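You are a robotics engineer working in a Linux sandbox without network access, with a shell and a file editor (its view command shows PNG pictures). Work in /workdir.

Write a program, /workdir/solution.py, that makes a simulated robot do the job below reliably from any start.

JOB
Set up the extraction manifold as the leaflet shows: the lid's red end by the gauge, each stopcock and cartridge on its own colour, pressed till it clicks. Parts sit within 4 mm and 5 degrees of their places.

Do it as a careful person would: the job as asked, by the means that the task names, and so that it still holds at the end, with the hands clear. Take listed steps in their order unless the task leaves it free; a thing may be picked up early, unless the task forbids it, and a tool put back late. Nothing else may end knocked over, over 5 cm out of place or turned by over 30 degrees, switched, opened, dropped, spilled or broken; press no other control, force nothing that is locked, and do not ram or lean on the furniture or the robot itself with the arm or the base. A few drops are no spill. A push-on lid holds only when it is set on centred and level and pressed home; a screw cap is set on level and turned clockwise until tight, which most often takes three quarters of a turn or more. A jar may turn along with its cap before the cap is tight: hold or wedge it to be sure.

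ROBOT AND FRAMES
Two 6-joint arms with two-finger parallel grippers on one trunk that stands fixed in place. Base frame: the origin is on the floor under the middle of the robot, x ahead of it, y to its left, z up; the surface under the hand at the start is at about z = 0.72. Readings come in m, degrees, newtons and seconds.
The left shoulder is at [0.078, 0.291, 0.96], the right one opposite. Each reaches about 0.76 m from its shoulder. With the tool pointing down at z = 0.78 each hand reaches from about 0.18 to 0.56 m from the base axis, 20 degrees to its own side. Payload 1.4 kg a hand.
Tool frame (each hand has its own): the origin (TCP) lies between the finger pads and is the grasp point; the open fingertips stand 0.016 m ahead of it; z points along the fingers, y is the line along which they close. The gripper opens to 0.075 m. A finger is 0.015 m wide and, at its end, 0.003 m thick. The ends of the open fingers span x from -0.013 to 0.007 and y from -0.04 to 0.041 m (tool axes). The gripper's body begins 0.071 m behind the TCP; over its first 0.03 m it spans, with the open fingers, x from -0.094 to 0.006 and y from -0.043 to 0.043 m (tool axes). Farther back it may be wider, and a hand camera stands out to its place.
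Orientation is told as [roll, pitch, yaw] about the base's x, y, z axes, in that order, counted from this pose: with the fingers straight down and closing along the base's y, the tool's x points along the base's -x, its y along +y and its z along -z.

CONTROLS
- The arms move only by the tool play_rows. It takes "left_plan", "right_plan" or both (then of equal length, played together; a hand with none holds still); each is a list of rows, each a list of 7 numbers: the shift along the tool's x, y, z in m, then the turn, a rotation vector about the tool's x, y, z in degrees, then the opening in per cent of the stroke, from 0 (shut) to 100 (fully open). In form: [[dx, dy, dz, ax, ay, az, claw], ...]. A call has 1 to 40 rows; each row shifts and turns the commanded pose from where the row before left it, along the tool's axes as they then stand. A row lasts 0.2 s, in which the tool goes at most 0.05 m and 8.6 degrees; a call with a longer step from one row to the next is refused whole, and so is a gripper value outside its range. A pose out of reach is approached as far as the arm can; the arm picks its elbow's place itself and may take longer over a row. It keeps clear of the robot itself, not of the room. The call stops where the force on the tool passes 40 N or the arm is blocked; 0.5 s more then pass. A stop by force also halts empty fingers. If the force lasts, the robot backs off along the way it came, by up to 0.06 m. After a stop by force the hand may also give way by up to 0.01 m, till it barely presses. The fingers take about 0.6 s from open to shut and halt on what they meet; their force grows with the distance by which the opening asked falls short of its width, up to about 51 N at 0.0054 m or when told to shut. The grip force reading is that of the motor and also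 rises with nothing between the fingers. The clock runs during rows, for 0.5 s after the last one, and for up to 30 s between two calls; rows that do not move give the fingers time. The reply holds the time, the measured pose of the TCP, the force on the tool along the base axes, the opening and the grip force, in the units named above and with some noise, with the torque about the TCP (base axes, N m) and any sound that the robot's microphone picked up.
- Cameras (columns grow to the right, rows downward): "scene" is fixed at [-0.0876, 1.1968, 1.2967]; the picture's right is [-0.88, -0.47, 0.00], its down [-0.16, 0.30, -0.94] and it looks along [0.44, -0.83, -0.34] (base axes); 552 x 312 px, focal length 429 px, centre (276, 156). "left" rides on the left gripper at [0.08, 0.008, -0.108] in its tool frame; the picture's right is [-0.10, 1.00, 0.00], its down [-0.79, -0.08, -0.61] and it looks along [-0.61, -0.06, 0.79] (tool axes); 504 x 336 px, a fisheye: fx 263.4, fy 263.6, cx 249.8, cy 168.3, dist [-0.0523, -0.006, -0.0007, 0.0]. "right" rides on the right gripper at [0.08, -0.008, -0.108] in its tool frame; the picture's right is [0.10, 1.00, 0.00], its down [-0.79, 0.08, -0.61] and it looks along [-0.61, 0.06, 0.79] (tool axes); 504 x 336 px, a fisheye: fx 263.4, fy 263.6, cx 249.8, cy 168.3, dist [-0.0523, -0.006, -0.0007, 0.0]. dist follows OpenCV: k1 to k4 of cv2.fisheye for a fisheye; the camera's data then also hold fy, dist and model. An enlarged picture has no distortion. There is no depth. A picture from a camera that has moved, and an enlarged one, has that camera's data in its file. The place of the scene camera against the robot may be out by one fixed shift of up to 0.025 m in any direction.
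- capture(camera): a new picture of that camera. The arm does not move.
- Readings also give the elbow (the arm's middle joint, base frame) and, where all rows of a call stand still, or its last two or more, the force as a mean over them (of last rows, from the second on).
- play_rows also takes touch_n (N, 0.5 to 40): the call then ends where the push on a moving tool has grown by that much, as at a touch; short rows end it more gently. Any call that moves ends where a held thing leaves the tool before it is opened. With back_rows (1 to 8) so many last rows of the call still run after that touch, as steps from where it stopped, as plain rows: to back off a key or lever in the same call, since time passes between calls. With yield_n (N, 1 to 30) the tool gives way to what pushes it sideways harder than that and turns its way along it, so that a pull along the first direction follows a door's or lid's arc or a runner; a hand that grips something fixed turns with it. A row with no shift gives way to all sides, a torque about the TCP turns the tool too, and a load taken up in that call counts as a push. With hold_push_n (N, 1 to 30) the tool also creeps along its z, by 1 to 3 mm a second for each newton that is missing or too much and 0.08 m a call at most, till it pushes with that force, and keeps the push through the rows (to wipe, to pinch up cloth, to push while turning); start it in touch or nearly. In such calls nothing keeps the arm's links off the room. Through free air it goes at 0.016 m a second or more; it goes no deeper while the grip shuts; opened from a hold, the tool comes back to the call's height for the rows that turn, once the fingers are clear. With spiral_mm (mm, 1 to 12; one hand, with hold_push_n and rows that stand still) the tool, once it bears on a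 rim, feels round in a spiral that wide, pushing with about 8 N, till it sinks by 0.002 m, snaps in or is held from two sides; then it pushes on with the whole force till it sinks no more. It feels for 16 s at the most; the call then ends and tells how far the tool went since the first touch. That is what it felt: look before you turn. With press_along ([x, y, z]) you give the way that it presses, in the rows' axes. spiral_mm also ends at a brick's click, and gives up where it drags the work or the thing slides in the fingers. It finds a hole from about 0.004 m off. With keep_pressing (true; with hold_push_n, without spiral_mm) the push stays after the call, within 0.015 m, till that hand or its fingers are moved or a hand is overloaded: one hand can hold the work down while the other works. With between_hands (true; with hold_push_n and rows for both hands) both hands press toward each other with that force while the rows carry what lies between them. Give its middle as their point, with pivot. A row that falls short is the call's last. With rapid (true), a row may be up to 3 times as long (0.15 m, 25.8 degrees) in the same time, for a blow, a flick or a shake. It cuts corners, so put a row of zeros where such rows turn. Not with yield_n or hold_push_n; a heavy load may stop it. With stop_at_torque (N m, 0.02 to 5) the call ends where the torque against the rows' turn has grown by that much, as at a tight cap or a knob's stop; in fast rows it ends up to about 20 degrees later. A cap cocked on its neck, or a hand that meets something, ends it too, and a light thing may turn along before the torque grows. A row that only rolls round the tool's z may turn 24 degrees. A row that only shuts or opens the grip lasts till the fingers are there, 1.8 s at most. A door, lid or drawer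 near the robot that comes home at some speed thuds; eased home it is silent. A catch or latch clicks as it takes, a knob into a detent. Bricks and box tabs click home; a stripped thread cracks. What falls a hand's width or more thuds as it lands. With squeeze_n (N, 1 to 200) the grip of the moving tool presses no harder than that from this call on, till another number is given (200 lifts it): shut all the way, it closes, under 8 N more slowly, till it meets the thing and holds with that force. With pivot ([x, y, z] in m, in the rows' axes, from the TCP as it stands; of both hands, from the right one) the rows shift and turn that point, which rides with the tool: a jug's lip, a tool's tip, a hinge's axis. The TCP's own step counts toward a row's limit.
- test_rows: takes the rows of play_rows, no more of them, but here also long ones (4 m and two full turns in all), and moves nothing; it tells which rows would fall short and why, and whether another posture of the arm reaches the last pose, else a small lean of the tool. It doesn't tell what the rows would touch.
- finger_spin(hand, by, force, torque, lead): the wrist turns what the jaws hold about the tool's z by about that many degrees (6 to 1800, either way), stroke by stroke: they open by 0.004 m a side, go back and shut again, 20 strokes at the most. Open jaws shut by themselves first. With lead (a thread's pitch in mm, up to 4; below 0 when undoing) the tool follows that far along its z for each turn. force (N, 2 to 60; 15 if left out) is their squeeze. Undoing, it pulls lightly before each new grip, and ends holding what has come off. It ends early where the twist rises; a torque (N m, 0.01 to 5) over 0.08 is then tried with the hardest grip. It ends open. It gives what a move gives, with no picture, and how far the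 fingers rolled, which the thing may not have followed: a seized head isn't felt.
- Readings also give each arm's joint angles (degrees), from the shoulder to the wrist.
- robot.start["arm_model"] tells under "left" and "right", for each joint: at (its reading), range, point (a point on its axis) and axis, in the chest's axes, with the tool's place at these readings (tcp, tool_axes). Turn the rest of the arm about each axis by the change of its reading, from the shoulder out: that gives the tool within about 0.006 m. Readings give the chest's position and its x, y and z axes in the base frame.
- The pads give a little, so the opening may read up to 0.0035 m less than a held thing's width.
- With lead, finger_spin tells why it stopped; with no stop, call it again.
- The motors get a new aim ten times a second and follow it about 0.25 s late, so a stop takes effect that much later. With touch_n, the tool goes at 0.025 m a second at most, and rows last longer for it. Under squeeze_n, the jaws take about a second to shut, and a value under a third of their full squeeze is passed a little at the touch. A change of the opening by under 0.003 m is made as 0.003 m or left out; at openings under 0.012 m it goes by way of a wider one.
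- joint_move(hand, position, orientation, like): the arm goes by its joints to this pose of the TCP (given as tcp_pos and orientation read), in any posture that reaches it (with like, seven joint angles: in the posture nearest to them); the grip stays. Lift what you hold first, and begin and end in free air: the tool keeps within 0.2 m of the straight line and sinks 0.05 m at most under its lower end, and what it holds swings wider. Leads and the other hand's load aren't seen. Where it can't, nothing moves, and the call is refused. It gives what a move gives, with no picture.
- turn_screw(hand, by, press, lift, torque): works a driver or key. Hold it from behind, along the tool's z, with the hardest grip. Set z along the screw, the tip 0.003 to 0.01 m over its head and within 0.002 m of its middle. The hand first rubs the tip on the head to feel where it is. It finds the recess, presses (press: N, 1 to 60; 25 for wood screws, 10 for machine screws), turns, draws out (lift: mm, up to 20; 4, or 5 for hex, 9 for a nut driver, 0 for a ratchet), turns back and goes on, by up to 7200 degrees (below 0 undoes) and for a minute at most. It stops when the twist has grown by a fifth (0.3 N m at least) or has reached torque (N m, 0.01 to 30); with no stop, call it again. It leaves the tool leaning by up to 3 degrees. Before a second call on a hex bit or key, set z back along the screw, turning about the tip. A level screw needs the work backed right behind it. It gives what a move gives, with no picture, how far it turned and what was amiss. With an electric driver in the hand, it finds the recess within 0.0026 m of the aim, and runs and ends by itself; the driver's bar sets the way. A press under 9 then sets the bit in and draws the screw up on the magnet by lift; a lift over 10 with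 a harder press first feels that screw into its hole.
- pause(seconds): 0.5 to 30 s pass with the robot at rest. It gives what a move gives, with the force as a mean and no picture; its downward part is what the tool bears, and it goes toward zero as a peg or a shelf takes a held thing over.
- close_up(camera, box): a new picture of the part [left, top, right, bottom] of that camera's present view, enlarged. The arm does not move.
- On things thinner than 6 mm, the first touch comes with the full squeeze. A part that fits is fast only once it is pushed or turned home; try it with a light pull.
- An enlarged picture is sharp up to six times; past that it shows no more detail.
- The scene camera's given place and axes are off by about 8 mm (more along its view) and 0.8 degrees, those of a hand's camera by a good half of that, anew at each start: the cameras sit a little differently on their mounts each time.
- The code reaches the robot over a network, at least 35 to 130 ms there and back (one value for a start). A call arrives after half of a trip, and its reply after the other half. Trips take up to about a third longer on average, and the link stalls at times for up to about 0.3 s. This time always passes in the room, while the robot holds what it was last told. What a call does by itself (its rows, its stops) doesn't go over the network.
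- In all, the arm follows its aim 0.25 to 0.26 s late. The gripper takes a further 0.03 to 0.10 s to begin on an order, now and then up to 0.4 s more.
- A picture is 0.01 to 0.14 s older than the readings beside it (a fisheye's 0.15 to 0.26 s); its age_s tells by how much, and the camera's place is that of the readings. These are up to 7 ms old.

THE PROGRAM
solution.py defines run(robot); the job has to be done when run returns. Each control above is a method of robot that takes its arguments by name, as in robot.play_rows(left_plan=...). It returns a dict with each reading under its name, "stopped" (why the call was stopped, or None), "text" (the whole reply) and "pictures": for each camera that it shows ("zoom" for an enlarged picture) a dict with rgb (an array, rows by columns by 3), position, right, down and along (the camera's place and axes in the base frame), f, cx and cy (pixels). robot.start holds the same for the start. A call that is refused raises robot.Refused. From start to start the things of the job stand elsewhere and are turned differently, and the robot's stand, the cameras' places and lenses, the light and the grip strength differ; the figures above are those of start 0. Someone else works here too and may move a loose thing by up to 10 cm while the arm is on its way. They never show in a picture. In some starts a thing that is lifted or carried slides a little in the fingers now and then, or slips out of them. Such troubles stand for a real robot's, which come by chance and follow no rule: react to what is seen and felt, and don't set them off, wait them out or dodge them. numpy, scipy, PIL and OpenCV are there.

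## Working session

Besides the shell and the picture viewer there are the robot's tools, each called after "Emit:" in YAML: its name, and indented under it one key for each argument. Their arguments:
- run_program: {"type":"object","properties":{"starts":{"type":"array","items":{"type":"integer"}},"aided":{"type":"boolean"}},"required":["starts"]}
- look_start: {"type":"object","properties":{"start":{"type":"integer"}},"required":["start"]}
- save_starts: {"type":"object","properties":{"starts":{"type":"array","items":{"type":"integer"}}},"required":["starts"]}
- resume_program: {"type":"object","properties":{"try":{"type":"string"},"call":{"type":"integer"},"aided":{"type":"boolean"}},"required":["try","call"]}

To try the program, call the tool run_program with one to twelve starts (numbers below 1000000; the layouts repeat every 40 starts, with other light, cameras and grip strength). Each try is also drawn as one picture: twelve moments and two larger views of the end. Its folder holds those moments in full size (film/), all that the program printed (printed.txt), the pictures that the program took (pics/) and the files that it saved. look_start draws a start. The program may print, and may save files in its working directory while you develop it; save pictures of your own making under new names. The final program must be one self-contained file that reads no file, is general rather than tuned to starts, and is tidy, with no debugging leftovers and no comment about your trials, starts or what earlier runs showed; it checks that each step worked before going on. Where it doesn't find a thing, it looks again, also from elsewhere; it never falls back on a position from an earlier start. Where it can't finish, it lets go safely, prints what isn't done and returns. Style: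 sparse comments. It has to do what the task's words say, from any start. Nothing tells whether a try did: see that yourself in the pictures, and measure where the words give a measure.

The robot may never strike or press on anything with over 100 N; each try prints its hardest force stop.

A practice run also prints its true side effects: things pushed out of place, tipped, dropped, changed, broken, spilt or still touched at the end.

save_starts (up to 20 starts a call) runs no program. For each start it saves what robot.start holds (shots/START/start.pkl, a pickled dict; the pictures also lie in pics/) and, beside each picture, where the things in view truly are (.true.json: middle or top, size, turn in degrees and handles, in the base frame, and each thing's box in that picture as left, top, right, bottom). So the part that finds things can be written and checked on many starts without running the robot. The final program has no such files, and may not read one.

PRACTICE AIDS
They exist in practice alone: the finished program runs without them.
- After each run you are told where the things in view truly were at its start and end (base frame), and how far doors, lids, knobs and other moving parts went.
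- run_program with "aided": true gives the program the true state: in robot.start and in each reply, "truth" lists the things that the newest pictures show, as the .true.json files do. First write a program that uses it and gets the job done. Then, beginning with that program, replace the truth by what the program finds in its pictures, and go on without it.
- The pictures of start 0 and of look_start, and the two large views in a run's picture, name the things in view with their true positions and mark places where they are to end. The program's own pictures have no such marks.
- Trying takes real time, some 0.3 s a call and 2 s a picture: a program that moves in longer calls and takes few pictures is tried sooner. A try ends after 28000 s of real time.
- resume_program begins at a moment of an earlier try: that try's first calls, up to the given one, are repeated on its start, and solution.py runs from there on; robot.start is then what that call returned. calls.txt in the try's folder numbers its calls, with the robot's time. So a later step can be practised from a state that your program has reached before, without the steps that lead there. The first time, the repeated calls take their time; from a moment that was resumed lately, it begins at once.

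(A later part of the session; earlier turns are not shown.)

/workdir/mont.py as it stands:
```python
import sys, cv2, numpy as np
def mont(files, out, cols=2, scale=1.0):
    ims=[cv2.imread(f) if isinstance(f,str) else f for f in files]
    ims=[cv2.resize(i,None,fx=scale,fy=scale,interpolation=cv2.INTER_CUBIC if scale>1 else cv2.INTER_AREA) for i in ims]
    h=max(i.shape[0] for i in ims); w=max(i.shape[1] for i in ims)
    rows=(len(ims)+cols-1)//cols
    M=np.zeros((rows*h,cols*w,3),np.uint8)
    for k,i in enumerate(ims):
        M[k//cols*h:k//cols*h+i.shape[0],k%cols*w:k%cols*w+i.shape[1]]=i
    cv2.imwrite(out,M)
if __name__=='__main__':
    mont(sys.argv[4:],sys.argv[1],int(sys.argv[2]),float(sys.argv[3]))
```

```bash
cd /workdir && cat src/36_models.py src/70_bench.py src/72_eyes.py
```

```text
def row(pitch):
    return (np.arange(6) - 2.5) * pitch


def rack(height, hole):
    return Shape(box(GREY, 236, 44, 0, height), *(disc(DARK, hole, height, x) for x in row(40)))


def luer(paint):
    return tube(paint, 1.3, 0, 1.9, 2.35), tube(paint, 2.35, 1.9, 9)


# A part's z runs up from its tip. The gauge is at the tank's -x end, and so is the lid's red spot.
GAUGE = np.array([-97, -65, 39.5])
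FITTINGS = stub(DARK, 18.8, 14, 1, GAUGE), stub(BRASS, 4.5, 20, 0, (-132, 0, 49))
SHAPES = {
    "tank": Shape(box(GLASS, 242.5, 99.5, 3, 115.5), *FITTINGS, stub(WHITE, 17.4, 0.4, 1, GAUGE - 7.2 * EY),
                  *(tube(DARK, 7.8, 0, 3, x=x, y=y) for x in (-104.5, 104.5) for y in (-35, 35))),
    "carrier": Shape(box(WHITE, 228, 84, 0, 4), box(WHITE, 220, 32, 4, 12.5), box(WHITE, 220, 32, 55, 67),
                     *(box(WHITE, 7, 32, 12.5, 55, x) for x in (-106.5, 106.5)),
                     *(disc(UNKNOWN, 8.45, z, x) for x in row(35) for z in (12.5, 67))),
    "lid": Shape(box(WHITE, 232, 88, 0, 8.8), box(WHITE, 243.5, 99.6, 8.8, 15), box(WHITE, 216, 28, 15, 32),
                 *(disc(paint, radius, 32, x, layer) for colour, x in enumerate(row(35))
                   for paint, radius, layer in ((colour, 11, 1), (WHITE, 3.9, 2), (DARK, 2.3, 3)))),
    "vial rack": rack(32, 8.8), "stopcock rack": rack(18, 2.7), "cartridge rack": rack(32, 7.7),
    "vial": Shape(tube(GLOSS, 7.8, 0, 74), tube(WHITE, 7.8, 74, 82), tube(AMBER, 7.8, 82, 92),
                  disc(UNKNOWN, 7.82, 92), disc(DARK, 6.7, 92, layer=2)),
    "stopcock": Shape(*luer(OWN), tube(OWN, 6.47, 9, 41), disc(OWN, 3.7, 41),
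                      stub(PALE, 4, 5.5, 1, (0, -6.75, 20)), box(PALE, 3.3, 2.4, 13.2, 26.7, y=-10.7)),
    "cartridge": Shape(*luer(WHITE), tube(WHITE, 4, 9, 12, 7.5), tube(WHITE, 7.5, 12, 35), tube(OWN, 7.5, 35, 63),
                       tube(WHITE, 7.5, 63, 71), tube(WHITE, 10.5, 71, 73), disc(UNKNOWN, 5.9, 73)),
}
HULLS = {kind: shape.solids[~shape.solids.mark] for kind, shape in SHAPES.items()} | {
    "tank": Solids.join([*FITTINGS, *(box(GLASS, 244, 5, 0, 118, y=y) for y in (-47.5, 47.5)),
                         *(box(GLASS, 5, 100, 0, 118, x) for x in (-119.5, 119.5))]),
    "vial": tube(AMBER, 8, 0, 92),
    "stopcock": Solids.join([tube(OWN, 2.4, 0, 9), tube(OWN, 6.5, 9, 41), box(WHITE, 4, 6, 13, 27, y=-9)]),
    "cartridge": Solids.join([tube(WHITE, 2.4, 0, 9), tube(WHITE, 7.5, 10, 71), tube(WHITE, 10.5, 71, 73)]),
}
EXTENT = {kind: np.array(size) / 1000 for kind, size in {
    "tank": (244, 100, 118), "carrier": (228, 84, 67), "lid": (244, 100, 32),
    "vial rack": (236, 44, 32), "stopcock rack": (236, 44, 18), "cartridge rack": (236, 44, 32),
    "vial": (16, 16, 92), "stopcock": (13, 13, 41), "cartridge": (15, 15, 73)}.items()}
WEIGHT = {"carrier": 2.8, "lid": 4.2}
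# The height of a part's tip in its rack.
SEAT = {"vial": 0.007, "stopcock": 0.009, "cartridge": 0.007}
SUNK = {kind: EXTENT[kind + " rack"][2] - seat for kind, seat in SEAT.items()}
# Of a part on its side: the middle of its colour, that point's height, and the slope of its axis.
LYING = {"vial": (0.04, 0.008, 0), "stopcock": (0.025, 0.0065, 0), "cartridge": (0.049, 0.0094, 2.9 * DEG)}
# ---------------------------------------------------------------- what the robot knows of the bench

SURVEY = np.array([
    (57, 48, 48, 80, 122, 31), (50, 20, 100, 45, 115, -10), (57, -10, 141, 19, 134, -69), (45, 25, 96, 60, 130, -107),
    (23, 18, 92, 54, 99, -104), (5, 0, 100, 72, 88, -15), (-29, -25, 145, 39, 60, 106), (-28, 6, 116, 37, 61, 108),
    (-41, 19, 99, 55, 55, 70), (-50, 0, 105, 68, 70, 0)]) * DEG
PARKED = np.array([-50, -22, 112, 75, 90, 0]) * DEG
PARTS = ("stopcock", "cartridge")


class Bench:
    def __init__(self, robot):
        self.robot = robot
        self.arms = [Arm(robot, side) for side in SIDES]
        self.arms[0].other, self.arms[1].other = self.arms[::-1]
        self.things, self.posts, self.marks, self.outline = [], [], np.zeros((0, 3)), None

    def the(self, kind, colour=UNKNOWN):
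        return next((t for t in self.things if t.kind == kind and t.colour == colour), None)

    def others(self, *these):
        return [t for t in self.things if t not in these and not t.lost]

    def space(self, *without, arm=None):
        """All that is in the way but these things; given an arm, the other arm too."""
        other = arm_solids(arm.other, arm.other.q) if arm else []
        return Space([BODY] + [t.hull for t in self.others(*without)] + self.posts + other, self.outline)

    def stack(self, thing):
        """The thing and all that rests on it."""
        return [thing] + [u for t in self.things if t.host is thing for u in self.stack(t)]

    def relocate(self, thing, place):
        change = place @ inv(thing.pose)
        for t in self.stack(thing):
            t.pose = change @ t.pose

    # -- pictures

    def view(self, picture, arm):
        other = arm.other
        centres, radii = arm_spheres(other, other.q[None], other.gap)
        return View(picture, arm, (centres[0], radii + 0.001))

    def picture(self, arm):
        return self.view(self.robot.capture(camera=arm.side)["pictures"][arm.side], arm)

    def zoom(self, arm, points, margin):
        """An enlarged picture of these points and a margin round them."""
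        local = apply(inv(arm.tool @ arm.mount), points)
        pixels = arm.lens.project(local)
        low, high = pixels.min(0), pixels.max(0)
        size = max((high - low).max() + 2 * margin * arm.lens.f[0] / norm(local).mean(), 84)
        if size > 260:
            return self.picture(arm)
        corner = np.clip((low + high - size) / 2, 0, arm.lens.size - size - 1)
        box = [int(v) for v in (*corner, *(corner + size))]
        return self.view(self.robot.close_up(camera=arm.side, box=box)["pictures"]["zoom"], arm)

    # -- the first look round

    def survey(self):
        views = [View(self.robot.start["pictures"][arm.side], arm) for arm in self.arms]
        for arm in self.arms:
            arm.anchor()
        for goals in zip(SURVEY, SURVEY[::-1]):
            before = [arm.motor for arm in self.arms]
            play({arm: arm.rows(arm.aims_for(arm.joint_path(q, arm.q, 1) + [q] * 2)) for arm, q in zip(self.arms, goals)})
            for arm, motor in zip(self.arms, before):
                arm.learn(motor)
                views.append(self.picture(arm))
        self.interpret(views)

    def interpret(self, views):
        marks = calibrate(self.arms, views)
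        for arm in self.arms:
            arm.cast = bench_cast([v for v in views if v.arm is arm])
        overhead = Overhead(views, BENCH)
        for kind in SIGNS:
            found = find_big(kind, overhead, self.things)
            if found and found.quality > 0.3:
                self.things.append(found.thing)
        for colour in range(6):
            fits = find_lying(PARTS, colour, overhead, self.things)
            for kind in PARTS:
                if self.the(kind + " rack"):
                    fits += find_standing(kind, colour, overhead, self.the(kind + " rack"), self.things)
                found = best([f for f in fits if f.thing.kind == kind and f.thing.centre[0] < 0.7])
                if found and found.quality > 0.35:
                    self.things.append(found.thing)
        if not self.things:
            raise Failed("nothing was found on the bench")
        self.level(views, marks)
        self.outline = cv2.convexHull(np.float32([t.corners[:, :2] for t in self.things]).reshape(-1, 2))[:, 0]
        self.count_vials()
        self.marks = marks[(marks > (0.24, -0.9, TABLE + 0.012)).all(1) & (marks < (0.95, 0.9, 1.05)).all(1)]
        self.fence()

    def count_vials(self):
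        rack = self.the("vial rack")
        if rack and not rack.lost and not self.the("vial"):
            self.things += [Thing("vial", rack.pose @ flat(x, 0, SEAT["vial"], 0), UNKNOWN, rack, SUNK["vial"]) for x in row(0.04)]

    def fence(self):
        """Landmarks that belong to none of the job's things are kept away from."""
        self.posts = []
        self.marks = self.marks[self.space().clearance(self.marks[:, None], np.zeros(1), 0.03) > 0.025]
        self.posts = posts_under(self.marks)

    def level(self, views, marks):
        """Turns the robot's frame so that what rests on the bench rests at its height."""
        feet = [t.at() for t in self.things if t.kind in SIGNS]
        for part in (t for t in self.things if t.axis[2] < 0.5):
            loose = spread_matrix((0.005, 0.01, 0.01), (0.3, 0.01, 0.6), frame_along(part.axis, EZ))
            part.pose = fit([part], loose, best_views(part, views, 8), self.others(part), 0.003).thing.pose
            feet += [part.at(LYING[part.kind][0]) - LYING[part.kind][1] * EZ] * 2
        middle = np.array([0.45, 0, TABLE])
        feet = np.array(feet).reshape(-1, 3) - middle
        X = np.c_[feet[:, :2], np.ones(len(feet))]
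        by_x, by_y, height = np.linalg.solve(X.T @ X + np.diag([0.01, 0.01, 0.1]), X.T @ feet[:, 2])
        change = shifted(turned(np.eye(4), (-by_y, by_x, 0), middle), -height * EZ)
        marks[:] = apply(change, marks)
        for arm in self.arms:
            arm.base = change @ arm.base
        for thing in self.things:
            thing.pose = rested(replace(thing, pose=change @ thing.pose))


def rested(thing):
    """The nearest pose in which the thing rests on the bench or stands in its rack."""
    if thing.kind in LYING and thing.axis[2] < 0.7:
        x, y, _ = thing.at(LYING[thing.kind][0])
        roll = yaw_of(frame_along(thing.axis, EZ).T @ thing.pose[:3, :3])
        return laid(thing.kind, thing.colour, x, y, math.atan2(thing.axis[1], thing.axis[0]), roll, TABLE).pose
    return flat(*thing.centre[:2], TABLE + SEAT.get(thing.kind, 0), yaw_of(thing.pose))
# ---------------------------------------------------------------- moving the arms, and looking again

GOOD = {"tank": 0.24, "carrier": 0.42, "lid": 0.42, "vial": 0.31, "stopcock": 0.28, "cartridge": 0.34,
        "vial rack": 0.3, "stopcock rack": 0.3, "cartridge rack": 0.3}
LOOKOUTS = np.array([(x, y, TABLE) for x in (0.35, 0.57) for y in (-0.46, -0.22, 0.02, 0.26, 0.5)])
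RETREATS = PARKED + np.outer((75, 50, 25, 0), (DEG, 0, 0, 0, 0, 0))


class Barred(Failed):
    """No way was found for the arm, and it has not moved."""


class Missing(Failed):
    def __init__(self, thing):
        super().__init__(f"the {thing} is not where it was")
        thing.lost = True


def resting(thing):
    """How well the pose of a thing at rest is known, as seen from a hand."""
    spin = 0.3 if thing.kind == "stopcock" else 0.01
    if thing.kind not in LYING:
        return spread_matrix((0.004, 0.004, 0.003), (0.007, 0.007, 0.02))
    if thing.upright:
        return spread_matrix((0.004, 0.004, 0.003), (0.025, 0.025, spin))
    return spread_matrix((0.003, 0.006, 0.006), (0.2, 0.015, spin), frame_along(thing.axis, EZ))


def in_hand(arm):
    """A held thing lies midway between the pads, and may have slid or swung along them."""
    if arm.held.kind in LYING:
        prior = spread_matrix((0.003, 0.0006, 0.003), (0.02, 0.08, 0.02), arm.tool[:3, :3])
    else:
        prior = spread_matrix((0.003, 0.001, 0.003), (0.06, 0.08, 0.02), arm.held.pose[:3, :3])
    if arm.held.kind == "stopcock":
        spin = np.outer(*[np.r_[0, 0, 0, arm.held.axis]] * 2)
        prior = (np.eye(6) - spin) @ prior @ (np.eye(6) - spin) + spin / 0.2 ** 2
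    lever = np.eye(6)
    lever[:3, 3:] = -skew(apply(arm.tool, PADS) - arm.held.centre)
    return lever.T @ prior @ lever


def trusted(found):
    return found.quality > GOOD[found.thing.kind] + 3 / (found.count + 10)


def fit_pair(groups, priors, views, others, anchor):
    """Fits two groups of things in the views of one or both hands; the anchor group ties the cameras together."""
    def place(k, seen_in):
        found = pinpoint(groups[k], priors[k], seen_in, others + groups[1 - k])
        if trusted(found):
            groups[k] = [t.moved(found.thing.pose @ inv(groups[k][0].pose)) for t in groups[k]]

    groups, views = list(groups), list(views)
    place(anchor, views[-1:])
    if len(views) > 1:
        seen = locate(groups[anchor], spread_matrix(0.004, 0.01), views[:1], others + groups[1 - anchor])
        views[0] = views[0].moved(inv(seen.change))
    place(1 - anchor, views)
    return fit_all(groups, priors + [LOOSE, FIXED][-len(views):], views, others, 0.002)


class Eyes(Bench):
    def go(self, arm, goal, gap=None):
        around = self.space(arm.held, arm=arm), max(arm.gap, gap or 0), load_of(arm)
        hubs = RETREATS[around[0].clearance(*arm_spheres(arm, RETREATS, *around[1:]), 0.03) > 0.025]
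        for stops in [arm.q, goal], *([arm.q, hub, goal] for hub in hubs):
            legs = [clear_path(arm, a, b, *around) for a, b in zip(stops, stops[1:])]
            if all(legs):
                break
        else:
            raise Barred("no free way for the arm")
        path = [arm.q]
        for q in sum(legs, []):
            if span(path[-1], q) > 0:
                path += arm.joint_path(q, path[-1], 0.8 if arm.weight else 1.1) + [q]
        note("travel", arm.side, len(path), goal / DEG)
        aims, before = arm.aims_for(path[1:] + [goal]), arm.motor
        rows = arm.rows(aims[:len(aims) // 2])
        if gap and not arm.held:
            arm.set_gap(gap)
        if play({arm: rows + arm.rows(aims[len(aims) // 2:])}):
            raise Failed("the arm was stopped on its way")
        if span(arm.q, goal) > 0.06 and abs(arm.stray).max() < 2.2 * DEG:
            raise Failed("the arm fell short")
        if abs(arm.stray).max() > 2.2 * DEG:
            arm.anchor()
            arm.follow([goal], False)
        else:
            arm.learn(before)
        note("arrived", (arm.q - goal) / DEG)

    def travel(self, arm, goal, gap=None):
        """Takes the arm through free air to these joint angles; the other arm makes way."""
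        other = arm.other
        sweep = arm_spheres(arm, np.linspace(arm.q, goal, 12), max(arm.gap, gap or 0), load_of(arm))
        clear = (q for q in [other.q, *RETREATS] if Space(arm_solids(other, q)).clearance(*sweep, 0.04).min() > 0.028)
        aside = next(clear, PARKED)
        if span(other.q, aside) > 0.03:
            self.go(other, aside)
        self.go(arm, goal, gap)

    def withdraw(self, arm):
        """Lifts the hand straight up till it is clear of everything."""
        heights = np.arange(0, 0.15, 0.01)
        q, slack = reachable(arm, shifted(arm.tool, heights[:, None] * EZ))
        spheres = arm_spheres(arm, q, arm.gap, load_of(arm))
        tight = (self.space(arm.held).clearance(*spheres) < 0.008) | (headroom(*spheres) < 0.04)
        if tight[0]:
            arm.rise(heights[tight & (slack > -3 * DEG)].max(initial=0) + 0.01)

    def watch(self, arms, point, worth):
        """Takes one of these hands to the worthiest place from which its camera sees the point."""
        choices = []
        for arm in arms:
            other, camera = arm.other, arm.tool @ arm.mount
            q, eyes = vantages(arm, point)
            if unit(apply(inv(camera), point)) @ (0, -0.3, 0.95) > 0.95:
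                q, eyes = np.r_[q, [arm.q]], np.r_[eyes, [camera[:3, 3]]]
            score = worth(eyes - point) - 0.3 * span(q, arm.q) + 0.15 * (span(q, arm.q) == 0)
            centres, radii = arm_spheres(other, other.q[None], other.gap)
            for spot in point + np.outer((0, 0.012), EZ):
                score -= 0.7 * (self.space(other.held).solids.cast(spot, unit(eyes - spot))[0] < norm(eyes - spot))
            order = np.argsort(-score)
            order = order[in_sight(eyes[order], point, centres[0], radii + 0.003)][:600]
            score[order] -= 0.4 * ~in_sight(eyes[order], point + 0.012 * EZ, centres[0], radii + 0.001)
            order = order[np.argsort(-score[order])][:300]
            if len(order):
                spheres = arm_spheres(arm, q[order], arm.gap if arm.held else STROKE, load_of(arm))
                room = self.space(arm.held, arm=arm).clearance(*spheres, 0.04)
                choices += [(score[k], arm, q[k]) for k in order[(room > 0.03) & (headroom(*spheres) > 0.12)][:48:8]]
        for score, arm, q in sorted(choices, key=lambda choice: -choice[0]):
            note("watch", arm.side, score)
            with suppress(Barred):
                if span(q, arm.q) > 0:
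                    (self.go if arm.other.held else self.travel)(arm, q, STROKE)
                return arm
        return None

    # -- measuring

    def forget_corrections(self):
        for arm in self.arms:
            arm.correct(-arm.bias)

    def adopt(self, thing, place, arms):
        """Takes over a measured pose. A small shift is put down to the arms; returns their correction."""
        shift = replace(thing, pose=place).centre - thing.centre
        excess = shift * (1, 1, 0) * max(1 - 0.004 / (norm(shift[:2]) + 1e-9), 0)
        self.relocate(thing, shifted(place, -shift))
        self.relocate(thing.root, shifted(thing.root.pose, excess))
        for arm in arms:
            arm.correct(excess - shift)
        return pose(None, excess - shift)

    def spot(self, arm, thing, earlier=()):
        """Checks a resting thing's pose from where the hand is."""
        views = [*earlier, self.zoom(arm, thing.corners, 0.015)]
        found = pinpoint([thing], resting(thing), views, self.others(thing))
        note_fit("spot", [thing], [found], self.others(thing))
        if not trusted(found):
            raise Missing(thing)
        return views[-1].moved(self.adopt(thing, found.thing.pose, [arm]))

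    def check_hold(self, arm):
        thing = arm.held
        found = locate([thing], in_hand(arm), [self.zoom(arm, thing.corners, 0.01)], self.others(thing))
        note_fit("hold", [thing], [found], self.others(thing))
        if trusted(found):
            arm.hold(thing, found.thing.pose)

    def sight(self, arm, helper, thing, station):
        """Measures a thing and its station's host in the same pictures, and returns the thing's pose if it was seen."""
        host, points = station.host, np.r_[thing.corners, [station.mouth]]
        groups = [[thing], [host.host, host] if host.kind == "stopcock" else [host]]
        host, others = groups[1][0], self.others(*groups[0], *groups[1])
        priors = [in_hand(arm) if arm.held else resting(thing), resting(host)]
        views = [self.zoom(a, points, 0.015) for a in (helper, arm) if a]
        tries = []
        for anchor in [0] if host.kind == "tank" else [1, 0]:
            if not tries or any(len(s) > 40 and s.mean() < 0.4 for found in tries[0] for s in found.scores):
                tries.append(fit_pair(groups, priors, views, others, anchor))
        fits = max(tries, key=lambda pair: pair[0].quality + pair[1].quality)
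        note_fit("sight", [thing, host], fits, others, groups[1][1:])
        if fits[1].quality < 0.7 * GOOD[host.kind] and (host.kind != "tank" or fits[1].count > 60):
            raise Missing(host)
        if trusted(fits[0]) and arm.held:
            if station.free_turn and thing.kind in LYING:
                station.local = station.local @ flat(0, 0, 0, spin_between(thing.pose, fits[0].thing.pose))
            arm.hold(thing, fits[0].thing.pose)
        if helper:
            helper.correct(apply(fits[0].views[0].pose @ inv(views[0].pose), station.mouth) - station.mouth)
        correction = self.adopt(host, fits[1].thing.pose, [a for a in (helper, arm) if a]) if trusted(fits[1]) else np.eye(4)
        return correction @ fits[0].thing.pose if trusted(fits[0]) else None

    # -- searching

    def search(self, thing, holes=()):
        """Looks for a lost thing: where it last was, then all over the bench. A stack is told by its top."""
        stack = self.stack(thing)
        for t in stack:
            t.lost = False
        thing = max((t for t in stack if t.kind in SIGNS), key=lambda t: t.centre[2], default=thing)
        thing.lost, last = True, thing.centre * (1, 1, 0) + TABLE * EZ
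        arms = [arm for arm in self.arms if not arm.weight]
        for point in [last, *sorted(LOOKOUTS, key=lambda p: norm(p - last))]:
            views = []
            for angle in np.array([0, 120, 240]) * DEG:
                aside = heading(angle + math.atan2(point[1], point[0]))
                arm = self.watch(arms, point + 0.05 * aside + 0.05 * EZ, lambda way: -6 * norm(way - 0.1 * aside - 0.26 * EZ))
                if arm:
                    views.append(self.picture(arm))
            found = views and self.recognise(thing, holes, views, point)
            note_search(thing, found, views, self.others(thing))
            if found and found.quality > GOOD[thing.kind] + 0.05:
                moved = thing.root if thing.kind in SIGNS and thing.depth and thing.host else thing
                self.relocate(moved, found.thing.pose @ inv(thing.pose) @ moved.pose)
                if moved is thing:
                    thing.host, thing.depth = found.thing.host, found.thing.depth
                thing.lost = False
                self.count_vials()
                self.fence()
                return
        raise Stuck(f"the {thing} is nowhere to be seen")

    def recognise(self, thing, holes, views, point):
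        """The best fit of a lost thing to views of the bench round this point."""
        def overhead(floor=TABLE):
            half = 0.25 if thing.kind in SIGNS or thing.host else 0.18
            return Overhead(views, (point[:2] - half, point[:2] + half), floor)

        def big(one, floor=TABLE):
            beside = [t for t in self.others(*self.stack(one.root)) if t.kind in SIGNS and one.kind not in WEIGHT]
            found = find_big(one.kind, overhead(floor), beside)
            if found and one.kind not in ("lid", "tank") and found.thing.pose[:3, 0] @ one.pose[:3, 0] < 0:
                found.thing.pose = found.thing.pose @ flat(0, 0, 0, math.pi)
            return found

        def near(kind):
            return [t for t in others if t.kind == kind and norm((t.centre - point)[:2]) < 0.22]

        others, fits = self.others(*self.stack(thing)), []
        if thing.kind in WEIGHT:
            floors = [thing.at()[2]] if thing.depth else [TABLE] + [tank.at(0.114)[2] for tank in near("tank")]
            fits = [self.lodged(found) for floor in floors for found in [big(thing, floor)] if found]
        elif thing.kind in SIGNS:
            fits = [big(thing)]
        else:
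            rack = thing.host and "rack" in thing.host.kind and big(thing.host)
            if rack and trusted(rack):
                self.relocate(thing.host, rack.thing.pose)
            for floor in [TABLE] + [lid.at(0.015)[2] for lid in near("lid")]:
                fits += find_lying([thing.kind], thing.colour, overhead(floor), others)
        for hole in (h for h in holes if thing.kind in LYING and norm((h.mouth - point)[:2]) < 0.2):
            guess = Thing(thing.kind, hole.seat, thing.colour, hole.host, hole.depth + hole.drop)
            fits.append(pinpoint([guess], resting(guess), views, others))
        return best([f for f in fits if f and all(norm(t.centre - f.thing.centre) > 0.01 for t in others)])

    def lodged(self, found):
        """A carrier or lid may rest aslant on something, and in or on the tank."""
        loose = spread_matrix((0.008, 0.008, 0.01), (0.12, 0.06, 0.04), found.thing.pose[:3, :3])
        aslant, tank = locate([found.thing], loose, found.views, []), self.the("tank")
        found = aslant if aslant.quality > found.quality + 0.08 else found
        x, y, z = apply(inv(tank.pose), found.thing.at())
        if abs(x) < 0.12 and abs(y) < 0.05:
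            found.thing.host, found.thing.depth = tank, max(EXTENT["tank"][2] - z, 0)
        return found
```

```bash
cd /workdir && cat lg.sh t85.py t72.py; cat src/90_dev.py; ./lg.sh 019 6 70 135 | cut -c1-220 | head -120
```

```text
#!/bin/bash
# lg.sh RUN START FROM TO [grep -v pattern]
awk -v a=$3 -v b=$4 '{t=substr($1,2,length($1)-2)+0; if(t>=a&&t<=b) print}' /workdir/runs/$1_start$2/log.txt | grep -v "so far\|${5:-nudge\|arrived}" | sed 's/  */ /g; s/\[ /[/g; s/ \]/]/g' | cut -c1-${W:-170}
from dev import *
def moves(run):
    out=[]
    with open(f'runs/{run}/moves.pkl','rb') as f:
        while True:
            try: out.append(pickle.load(f))
            except EOFError: return out
run,a,b=sys.argv[1],float(sys.argv[2]),float(sys.argv[3])
for m in moves(run):
    if a<=m['t']<=b: print(f"{m['t']:.0f}",m['side'][0],m.get('who'),(m['motor']/DEG).round(),'lag',((m['aims'][-1]-m['motor'])/DEG).round(1) if 'aims' in m else '',np.round(m['force']),(m['stopped'] or '')[:30])
from dev import *
B=bench(8); tank=B.the('tank')
for kind in 'carrier','lid':
  G=grips_for(kind); lean=np.round(np.arcsin(abs(G.pose[:,2,1]))/DEG); tilt=np.array([abs(math.asin(g[0,2]))/DEG for g in G.pose]).round()
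  for x,y,yaw in (0.54,0.1,90),(0.57,-.04,94),(0.59,-.04,94),(0.57,.03,70),(0.59,.03,70),(0.59,.03,90),(0.57,.12,89),(0.59,.12,89),(.6,.08,110),(.61,0,90):
    tank.pose=flat(x,y,TABLE,yaw*DEG); sp=Space([BODY,tank.hull]); o=f"{kind} {x} {y} {yaw}: "
    for drop in ((0,.01,.02,.03,.04) if kind=='carrier' else (0,)):
        st=Station(tank,flat(0,0,.009+drop,0),.109-drop) if kind=='carrier' else Station(tank,flat(0,0,.109,0),.009)
        C=np.array([visit_costs(a,kind,G,st,sp)[:,0] for a in B.arms])
        o+=f" | d{drop*100:.0f}"
        for l in 0,6,12,18:
            c=np.where(lean==l,C,np.inf)
            if np.isfinite(c.min()):
                a,g=np.unravel_index(c.argmin(),c.shape); o+=f" {l}:{'lr'[a]}{tilt[g]:.0f}={c.min():.0f}"
    print(o)
import pickle, time, traceback, glob, sys
np.set_printoptions(precision=2, suppress=True, linewidth=200)
DEV = dict(n=0, t=0.0, keys=None, calls=0, aims=None, log=None, last=[], t0=time.time())


def note(*a):
    line = " ".join([f"[{DEV['t']:.0f}]"] + [f"{x:.4g}" if isinstance(x, (float, np.floating)) else str(x) for x in a])
    DEV['last'] = DEV['last'][-1:] + [line]
    print(line, file=DEV['log'] or sys.stdout, flush=True)


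def note_aims(arm, aims):
    DEV['aims'] = dict(aim0=arm.aim, motor0=arm.motor, aims=np.array(aims), who=sys._getframe(2).f_code.co_name)


def note_nudge(arm, miss, change):
    note("  nudge", 1000 * miss[:2], miss[3:] / DEG, "by", change / DEG)


def note_leg(leg):
    note("leg", leg.arm.side, leg.cost, "tilt", tilt_of(leg.grasp) / DEG, 1000 * leg.grasp[:3, 3], f"w{leg.width} to", leg.station.host, leg.station.pose[:3, 3])


def note_reply(r, plans):
    DEV['t'] = r['time_s']
    if DEV['t'] > DEV.get('limit', 1e9):
        raise TimeoutError('limit')
    if DEV['keys'] is None:
        DEV['keys'] = {l.split(':')[0] for l in r['text'].splitlines()} | {s + '_mean force' for s in SIDES} | {'stops so far'}
    for l in r['text'].splitlines():
        if l.split(':')[0] not in DEV['keys'] and 'joints allow' not in l:
            note("SAYS", l)
    with open("moves.pkl", "ab") as f:
        for arm in plans:
            pickle.dump(dict(DEV['aims'] or {}, t=DEV['t'], side=arm.side, aim=arm.aim, motor=arm.motor, way=arm.way, weight=arm.weight, force=r[arm.side + '_ft_force'],
                             lead=arm.lead(arm.motor, arm.way), held=arm.held and arm.held.kind, stopped=r['stopped'], gap=arm.gap), f)
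    DEV['aims'] = None


def overlay(view, things, others):
    im = view.rgb.copy()
    for o in outlines_of(things, view, others, 0.002):
        for p, s in zip(o.pixels, o.scores()):
            cv2.circle(im, np.round(p * 8).astype(int), 7, (0, 255, 255) if s > 0.3 else (255, 0, 255), -1, cv2.LINE_AA, 3)
    return im


def plain(t):
    return dict(vars(t), host=None)


def note_fit(label, things, fits, others, extra=(), views=None):
    DEV['n'] += 1
    n, views = DEV['n'], views or fits[0].views
    for thing, found in zip(things, fits):
        new = found.thing
        note(f"fit{n}", label, thing, f"q{found.quality:.2f}", *[f"{s.mean():.2f}/{len(s)}" for s in found.scores if len(s) and len(views) > 1], 1000 * (new.centre - thing.centre),
             rotvec(new.pose[:3, :3] @ thing.pose[:3, :3].T) / DEG)
    data, shown = [], [f.thing for f in fits] + [t.moved(fits[-1].change) for t in extra]
    for i, v in enumerate(views):
        cv2.imwrite(f"f{n:03d}_{label}{i}.jpg", overlay(v, shown, others)[..., ::-1], [1, 85])
        data.append(dict(png=cv2.imencode(".png", v.rgb, [16, 1])[1], lens=vars(v.lens).copy(), side=v.arm.side, motor=v.motor, way=v.way, gap=v.gap, other_arm=v.other_arm,
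                         q=v.q, pose=v.pose, mount=v.arm.mount, cast=v.arm.cast, base=v.arm.base, offset=v.arm.offset))
    with open("fits.pkl", "ab") as f:
        pickle.dump(dict(n=n, t=DEV['t'], label=label, thing=[plain(t) for t in things], found=[plain(t) for t in shown], q=[f.quality for f in fits],
                         views=data, others=[plain(t) for t in others]), f)


def note_search(thing, found, views, others):
    note_fit("search", [thing], [found] if found else [], others, (), views) if views else note("no views")


class Counted:
    def __init__(self, robot):
        self.robot, self.start, self.Refused = robot, robot.start, robot.Refused

    def __getattr__(self, name):
        def call(**k):
            DEV['calls'] += 1
            r = getattr(self.robot, name)(**k)
            DEV['stamp'] = r.get('time_s', DEV.get('stamp'))
            return r
        return call


def note_checkpoint(job, label):
    r = job.robot.pause(seconds=0.5)
    for a in job.arms:
        a.read(r)
    ref = lambda t: t and job.things.index(t)
    state = dict(things=[dict(vars(t), host=ref(t.host)) for t in job.things], posts=[astuple(p) for p in job.posts], marks=job.marks, outline=job.outline, time=r['time_s'], calls=DEV['calls'],
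                 arms=[{k: vars(v) if k == 'lens' else ref(v) if k == 'held' else v for k, v in vars(a).items() if k not in ('robot', 'reply', 'other')} for a in job.arms])
    pickle.dump(state, open(f"cp_{r['time_s']:.1f}.pkl", "wb"))
    note("CHECKPOINT", label, "call", DEV['calls'], f"cpu {time.process_time():.0f} wall {time.time() - DEV['t0']:.0f}")


def restore(robot, path=None):
    state = pickle.load(open(path or sorted(glob.glob(f"/workdir/runs/*_start{start_number()}*/cp_{robot.start['time_s']:.1f}.pkl"))[-1], "rb"))
    job = Job.__new__(Job)
    job.robot, job.things, job.posts, job.arms = robot, [Thing(**t) for t in state['things']], [Solids(*p) for p in state['posts']], []
    job.marks = state.get('marks', np.array([p.pose[0, :3, 3] + (p.size[0, 2] - 0.01) * EZ for p in job.posts]))
    job.outline = state.get('outline', cv2.convexHull(np.float32([t.corners[:, :2] for t in job.things]).reshape(-1, 2))[:, 0])
    for t in job.things:
        t.host = None if t.host is None else job.things[t.host]
    for d in state['arms']:
        a = Arm.__new__(Arm)
        a.__dict__.update(d, robot=robot, lens=Lens.__new__(Lens), held=None if d['held'] is None else job.things[d['held']])
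        a.lens.__dict__.update(d['lens'])
        if robot:
            a.read(robot.start)
            a.anchor()
        job.arms.append(a)
    job.arms[0].other, job.arms[1].other = job.arms[::-1]
    DEV['calls'] = state['calls']
    return job


def start_number():
    import re
    return int(re.search(r"start(\d+)", os.getcwd()).group(1))


def dev_run(robot, steps):
    DEV['log'] = open("log.txt", "w")
    robot = Counted(robot)
    try:
        if robot.start['time_s'] > 1:
            job = restore(robot)
        else:
            job = Job(robot)
            job.survey()
            note("things", len(job.things))
            note_checkpoint(job, "survey")
        steps(job)
    except Exception as e:
        traceback.print_exc(file=DEV['log'])
        print("EXC", repr(e), "after", DEV['last'][-1][:100])
    note("cpu", time.process_time())
[70] fit3 hold carrier q0.75 [-0.15 -1.69 1.67] [-0.05 0.09 0.2]
[70] seat 2.464 tank 0 0.01
[70] travel right 11 [25. -22. 112. 75. 90. 0.]
[73] travel left 21 [18.06 50.16 46.58 75.4 91.2 108.25]
[78] watch right 0.2707
[78] travel right 13 [40.68 5.56 115.65 11.62 90.49 82.28]
[82] fit4 sight carrier q0.81 0.84/832 0.73/266 [-0.23 0.05 0.19] [0.27 -0.04 0.3]
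[82] fit4 sight tank q0.76 0.72/90 0.99/32 [0.4 0.46 -0.63] [0.38 0.49 -0.12]
[86] aimed 3 [-0.51 0.04] [-0.55 -0.99 -0.33]
[90] tilting [-1 1] [7.76 -8.32 1.85] [-8.08 -3.11 -0.4]
[91] tilting [-1 1] [-5.89 -3.97 -1.44] [-7.37 -1.87 -0.39]
[93] tilting [-1 1] [-6.53 -3.53 -4.23] [-7.35 0.5 -0.59]
[94] tilting [-1 1] [-6.75 6.47 -9.93] [-6.67 0.98 -0.82]
[96] tilting [-1 1] [-3.9 6.71 -27.32] [1.54 0.08 -0.19]
[96] fit5 hold carrier q0.75 [1.3 0.16 -0.3] [0.57 -2.38 0.19]
[96] WENT IN carrier
[100] fit6 sight carrier q0.83 0.84/846 0.82/239 [0.06 0.07 -0.01] [0.12 -0.02 -0.1]
[100] fit6 sight tank q0.83 0.78/43 0.98/40 [4.72 -3.95 8.5] [-0.07 0.12 0.03]
[104] aimed 1 [-1.13 -0.19] [-0.55 -1.04 0.12]
[107] tilting [-1 1] [11.67 -3.88 -6.45] [-6.9 -3.69 -0.08]
[109] tilting [-1 1] [-24.62 1.83 -1.62] [-6.6 0.6 -1.48]
[110] tilting [-1 1] [-15.48 -3.94 -6.21] [-7.63 1.74 -1.37]
[112] tilting [-1 1] [-10.96 16.12 0.03] [-5.69 1.69 -1.48]
[113] tilting [-1 1] [-7.52 11.11 -8.85] [1.21 0.62 -1.09]
[113] fit7 hold carrier q0.74 [0.89 0.45 -0.11] [0.7 -1.94 0.2]
[113] WENT IN carrier
[118] SAYS stopped in row 1 (left hand): the force on the tool passed its limit at 40 N (the readings are from after the stop); the commanded pose is now the measured one
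[118] anchored left True [0.02 -0.03 -0.35 0.16 0.19 -0.07]
[118] anchored right True [0.08 -0.04 -0.31 -0.01 -0.01 0.07]
[121] fit8 sight carrier q0.12 0.05/7 0.12/268 [0.16 -1.96 -1.85] [0.05 0. -0.34]
[121] fit8 sight tank q0.53 0.59/169 0.42/64 [-2.9 -1.77 4.75] [-0.39 0.06 -0.28]
[121] TROUBLE the carrier is not where it was [0.53 0.09 0.76]
[121] watch left -0.7933
[121] travel right 13 [25. -22. 112. 75. 90. 0.]
[125] travel left 6 [3.68 55.87 47.37 70.21 60.47 99.55]
[126] watch left -0.4022
[126] travel left 5 [0.07 48.62 60.52 75.03 59.98 78.09]
[128] watch right -0.3138
[128] travel right 20 [42.1 23.7 104.32 21.05 94.75 -113.7]
[133] fit9 search carrier q0.39 0.43/369 0.40/322 0.36/367 [9.91 14.53 -1.1] [0.09 -0.6 2.52]
[133] watch right -1.097
[133] travel right 6 [31.02 56.19 42.39 59.67 87.55 -108.75]
```

```bash
cd /workdir && ls runs/019_start6 | head -50; python3 t85.py 019_start6 84 122; ls runs/019_start6/film
```

```text
calls.txt
cp_53.7.pkl
f001_spot0.jpg
f002_spot0.jpg
f002_spot1.jpg
f003_hold0.jpg
f004_sight0.jpg
f004_sight1.jpg
f005_hold0.jpg
f006_sight0.jpg
f006_sight1.jpg
f007_hold0.jpg
f008_sight0.jpg
f008_sight1.jpg
f009_search0.jpg
f009_search1.jpg
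f009_search2.jpg
f010_search0.jpg
f010_search1.jpg
f010_search2.jpg
f011_search0.jpg
f011_search1.jpg
f011_search2.jpg
f012_spot0.jpg
f013_search0.jpg
f013_search1.jpg
f013_search2.jpg
f014_search0.jpg
f014_search1.jpg
f014_search2.jpg
f015_search0.jpg
f015_search1.jpg
f015_search2.jpg
f016_search0.jpg
f016_search1.jpg
f016_search2.jpg
f017_search0.jpg
f017_search1.jpg
f017_search2.jpg
f018_search0.jpg
f018_search1.jpg
f018_search2.jpg
f019_search0.jpg
f019_search1.jpg
f019_search2.jpg
f020_search0.jpg
f020_search1.jpg
f020_search2.jpg
f021_search0.jpg
f021_search1.jpg
84 l nudge [ 19.  43.  58.  64.  96. 112.] lag [ 0.2 -2.4  1.4 -2.7  0.2 -0.4] [ 7. -2. -1.] 
85 l nudge [ 19.  43.  59.  63.  96. 112.] lag [ 0.2 -2.4  0.5 -1.9  0.1  0.7] [ 8. -2.  0.] 
86 l nudge [ 19.  43.  59.  63.  96. 113.] lag [ 0.2 -2.4  0.7 -1.9  0.1  0.3] [ 9. -4. -0.] 
88 l follow [ 19.  44.  60.  63.  96. 113.] lag [ 0.1  0.5 -0.9 -1.3  0.   0.2] [-8.  3. -2.] 
90 l press [ 19.  43.  62.  60.  96. 112.] lag [-0.1 -1.9  1.1 -1.2 -0.8 -0.3] [10. -3.  1.] 
91 l press [ 20.  44.  62.  61.  95. 113.] lag [ 1.   1.  -2.1 -1.3 -2.6  0.5] [-10.   7.  -4.] 
93 l press [ 18.  42.  65.  58.  92. 112.] lag [-0.  -2.1  0.9 -3.2 -3.2 -0.6] [ 8. -2.  2.] 
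94 l press [ 19.  41.  69.  56.  92. 112.] lag [ 0.3 -2.1  1.   2.8 -1.3  0. ] [10. -3. -2.] 
96 l press [ 17.  53.  49.  71.  90. 112.] lag [-0.2  1.  -1.5  3.2 -1.8 -1.3] [-10.   3.  -4.] 
99 l follow [ 17.  56.  33.  84.  90. 112.] lag [-0.2  0.8 -1.6  0.3 -1.2 -0.5] [-10.   5.  -5.] 
100 l follow [ 16.  62.  23.  83.  89. 111.] lag [-0.2 -0.2 -1.   7.7 -1.3 -0.3] [-8.  2. -6.] 
103 l follow [ 18.  48.  47.  73.  94. 112.] lag [ 0.3 -2.3 -0.3 -1.3  0.4  0.4] [10. -2.  1.] 
104 l nudge [ 18.  48.  48.  72.  95. 112.] lag [ 0.3 -2.4  0.3 -1.7  0.2 -0.5] [11. -4.  1.] 
106 l follow [ 18.  50.  48.  71.  95. 112.] lag [ 0.1  0.4 -0.8 -1.2  0.  -0.1] [-8.  2. -4.] 
107 l press [ 18.  48.  53.  69.  95. 112.] lag [ 0.1 -2.3  0.2 -1.2  0.3  0.5] [10. -4.  0.] 
109 l press [ 20.  49.  51.  69.  91. 113.] lag [ 0.   0.7 -1.8 -1.1 -1.3  0.3] [-8.  3. -4.] 
110 l press [ 19.  47.  56.  64.  90. 112.] lag [-0.4 -2.3  0.5 -1.8 -0.9 -0.4] [10. -4.  0.] 
112 l press [ 19.  44.  60.  65.  89. 112.] lag [-0.  -1.1  1.4  0.7 -0.3  0.2] [ 8. -3.  3.] 
113 l press [ 17.  60.  31.  85.  88. 111.] lag [-0.5  2.4 -0.   0.7 -1.3 -0.7] [-8.  2.  2.] 
117 l follow [ 16.  55.  43.  76.  82. 109.] lag [ 0.2  7.5  4.6 -9.8  3.8  1.3] [-2.  2. 25.] 
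118 l grip [ 15.  58.  45.  71.  83. 109.] lag [ 0.6  4.4  2.6 -4.6  3.4  0.9] [4. 0. 4.] stopped in row 1 (left hand): 
121 l follow [ 15.  58.  43.  73.  82. 109.] lag [-0.   1.6 -2.   1.4  0.1 -0.1] [-10.   3.  -2.] 
00_0s.png
01_21s.png
02_60s.png
03_78s.png
04_96s.png
05_125s.png
06_152s.png
07_196s.png
08_232s.png
09_277s.png
10_345s.png
11_408s.png
```

```bash
cd /workdir && python3 mont.py /tmp/m.png 3 1 runs/019_start6/f006_sight0.jpg runs/019_start6/f006_sight1.jpg runs/019_start6/f007_hold0.jpg runs/019_start6/f008_sight0.jpg runs/019_start6/f008_sight1.jpg runs/019_start6/f009_search2.jpg
```

```text
(no output)
```

View /tmp/m.png

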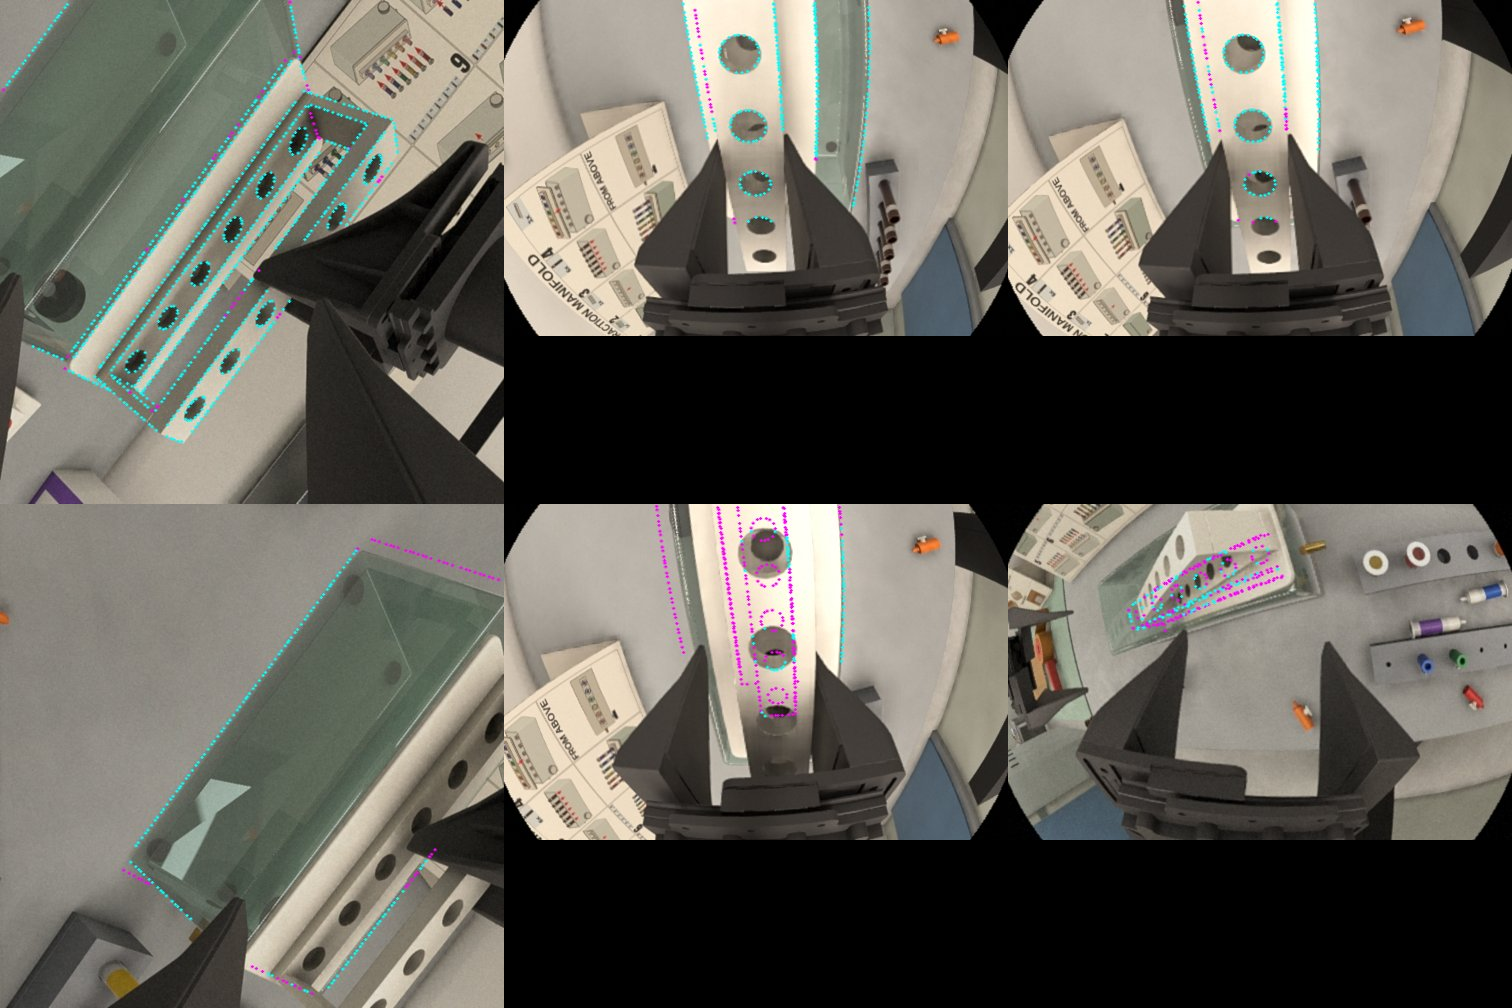

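```bash
cd /workdir && ./lg.sh 019 14 50 330 | grep -Ev "travel|aimed|anchored|watch|fit.*(spot|hold)" | cut -c1-200 | head -70
```

```text
[65] shut 0.0316 [-1.07 -0. -0.34] -0.9298
[67] seat 0.162 None -30 0
[76] lowered [1.23 3.08 -1.38]
[80] leg left 10.99 tilt 10 [-3.63 0. 71.71] w0.032 to None [0.54 0.33 0.72]
[90] shut 0.0316 [-1.05 0. -0.27] -0.3696
[92] seat 0.08623 None -30 0
[96] lowered [-0.17 1.86 -1.92]
[101] leg left 10.99 tilt 10 [-3.63 0. 71.71] w0.032 to None [0.54 0.33 0.72]
[115] shut 0.032 [-1.05 0. -1.89] -0.3493
[116] seat 0.08345 None -30 0
[121] lowered [-0.09 0.9 -1.74]
[126] leg left 10.99 tilt 10 [-3.63 0. 71.71] w0.032 to None [0.54 0.33 0.72]
[138] shut 0.0316 [-0.67 0. -1.42] 0.09848
[140] seat 0.08406 None -30 0
[144] lowered [-0.44 0.66 -1.68]
[149] leg left 10.99 tilt 10 [-3.63 0. 71.71] w0.032 to None [0.54 0.33 0.72]
[160] shut 0.0316 [1.19 -0. 0.83] 0.3918
[162] seat 0.08552 None -30 0
[167] lowered [-0.98 2.05 -1.74]
[172] leg left 10.99 tilt 10 [-3.63 0. 71.71] w0.032 to None [0.54 0.33 0.72]
[184] shut 0.0316 [1.14 -0. 0.54] 0.01608
[186] seat 0.0845 None -30 0
[190] lowered [-0.66 2.33 -1.82]
[196] leg left 10.99 tilt 10 [-3.63 0. 71.71] w0.032 to None [0.54 0.33 0.72]
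[206] shut 0.0316 [-0.74 -0. 0.55] -0.1069
[208] seat 0.08455 None -30 0
[213] lowered [-0.77 2.41 -1.91]
[218] leg left 10.99 tilt 10 [-3.63 0. 71.71] w0.032 to None [0.54 0.33 0.72]
[227] shut 0.0316 [-1.24 0. -0.65] -0.7233
[229] seat 0.08351 None -30 0
[233] lowered [-0.7 2.17 -1.81]
[238] leg left 10.99 tilt 10 [-3.63 0. 71.71] w0.032 to None [0.54 0.33 0.72]
[251] shut 0.0316 [0.27 -0. 0.27] 0.1159
[252] seat 0.08551 None -30 0
[257] lowered [0.03 1.85 -1.81]
[262] leg left 10.99 tilt 10 [-3.63 0. 71.71] w0.032 to None [0.54 0.33 0.72]
[275] shut 0.0316 [-1.12 0. -3.27] -0.48
[277] seat 0.08353 None -30 0
[281] lowered [0.14 1.73 -1.85]
[286] == carrier 0 2.6
[286] leg left 10.99 tilt 10 [-3.63 0. 71.71] w0.032 to None [0.54 0.33 0.72]
[297] shut 0.0316 [-1.06 0. -1.33] -0.3882
[299] seat 0.0834 None -30 0
[303] lowered [-0.65 1.23 -1.93]
[308] leg left 10.99 tilt 10 [-3.63 0. 71.71] w0.032 to None [0.54 0.33 0.72]
[318] shut 0.0316 [0.98 -0. -0.31] 0.1384
[320] seat 0.08314 None -30 0
[324] lowered [-0.44 1.08 -1.86]
[329] leg left 10.99 tilt 10 [-3.63 0. 71.71] w0.032 to None [0.54 0.33 0.72]
```

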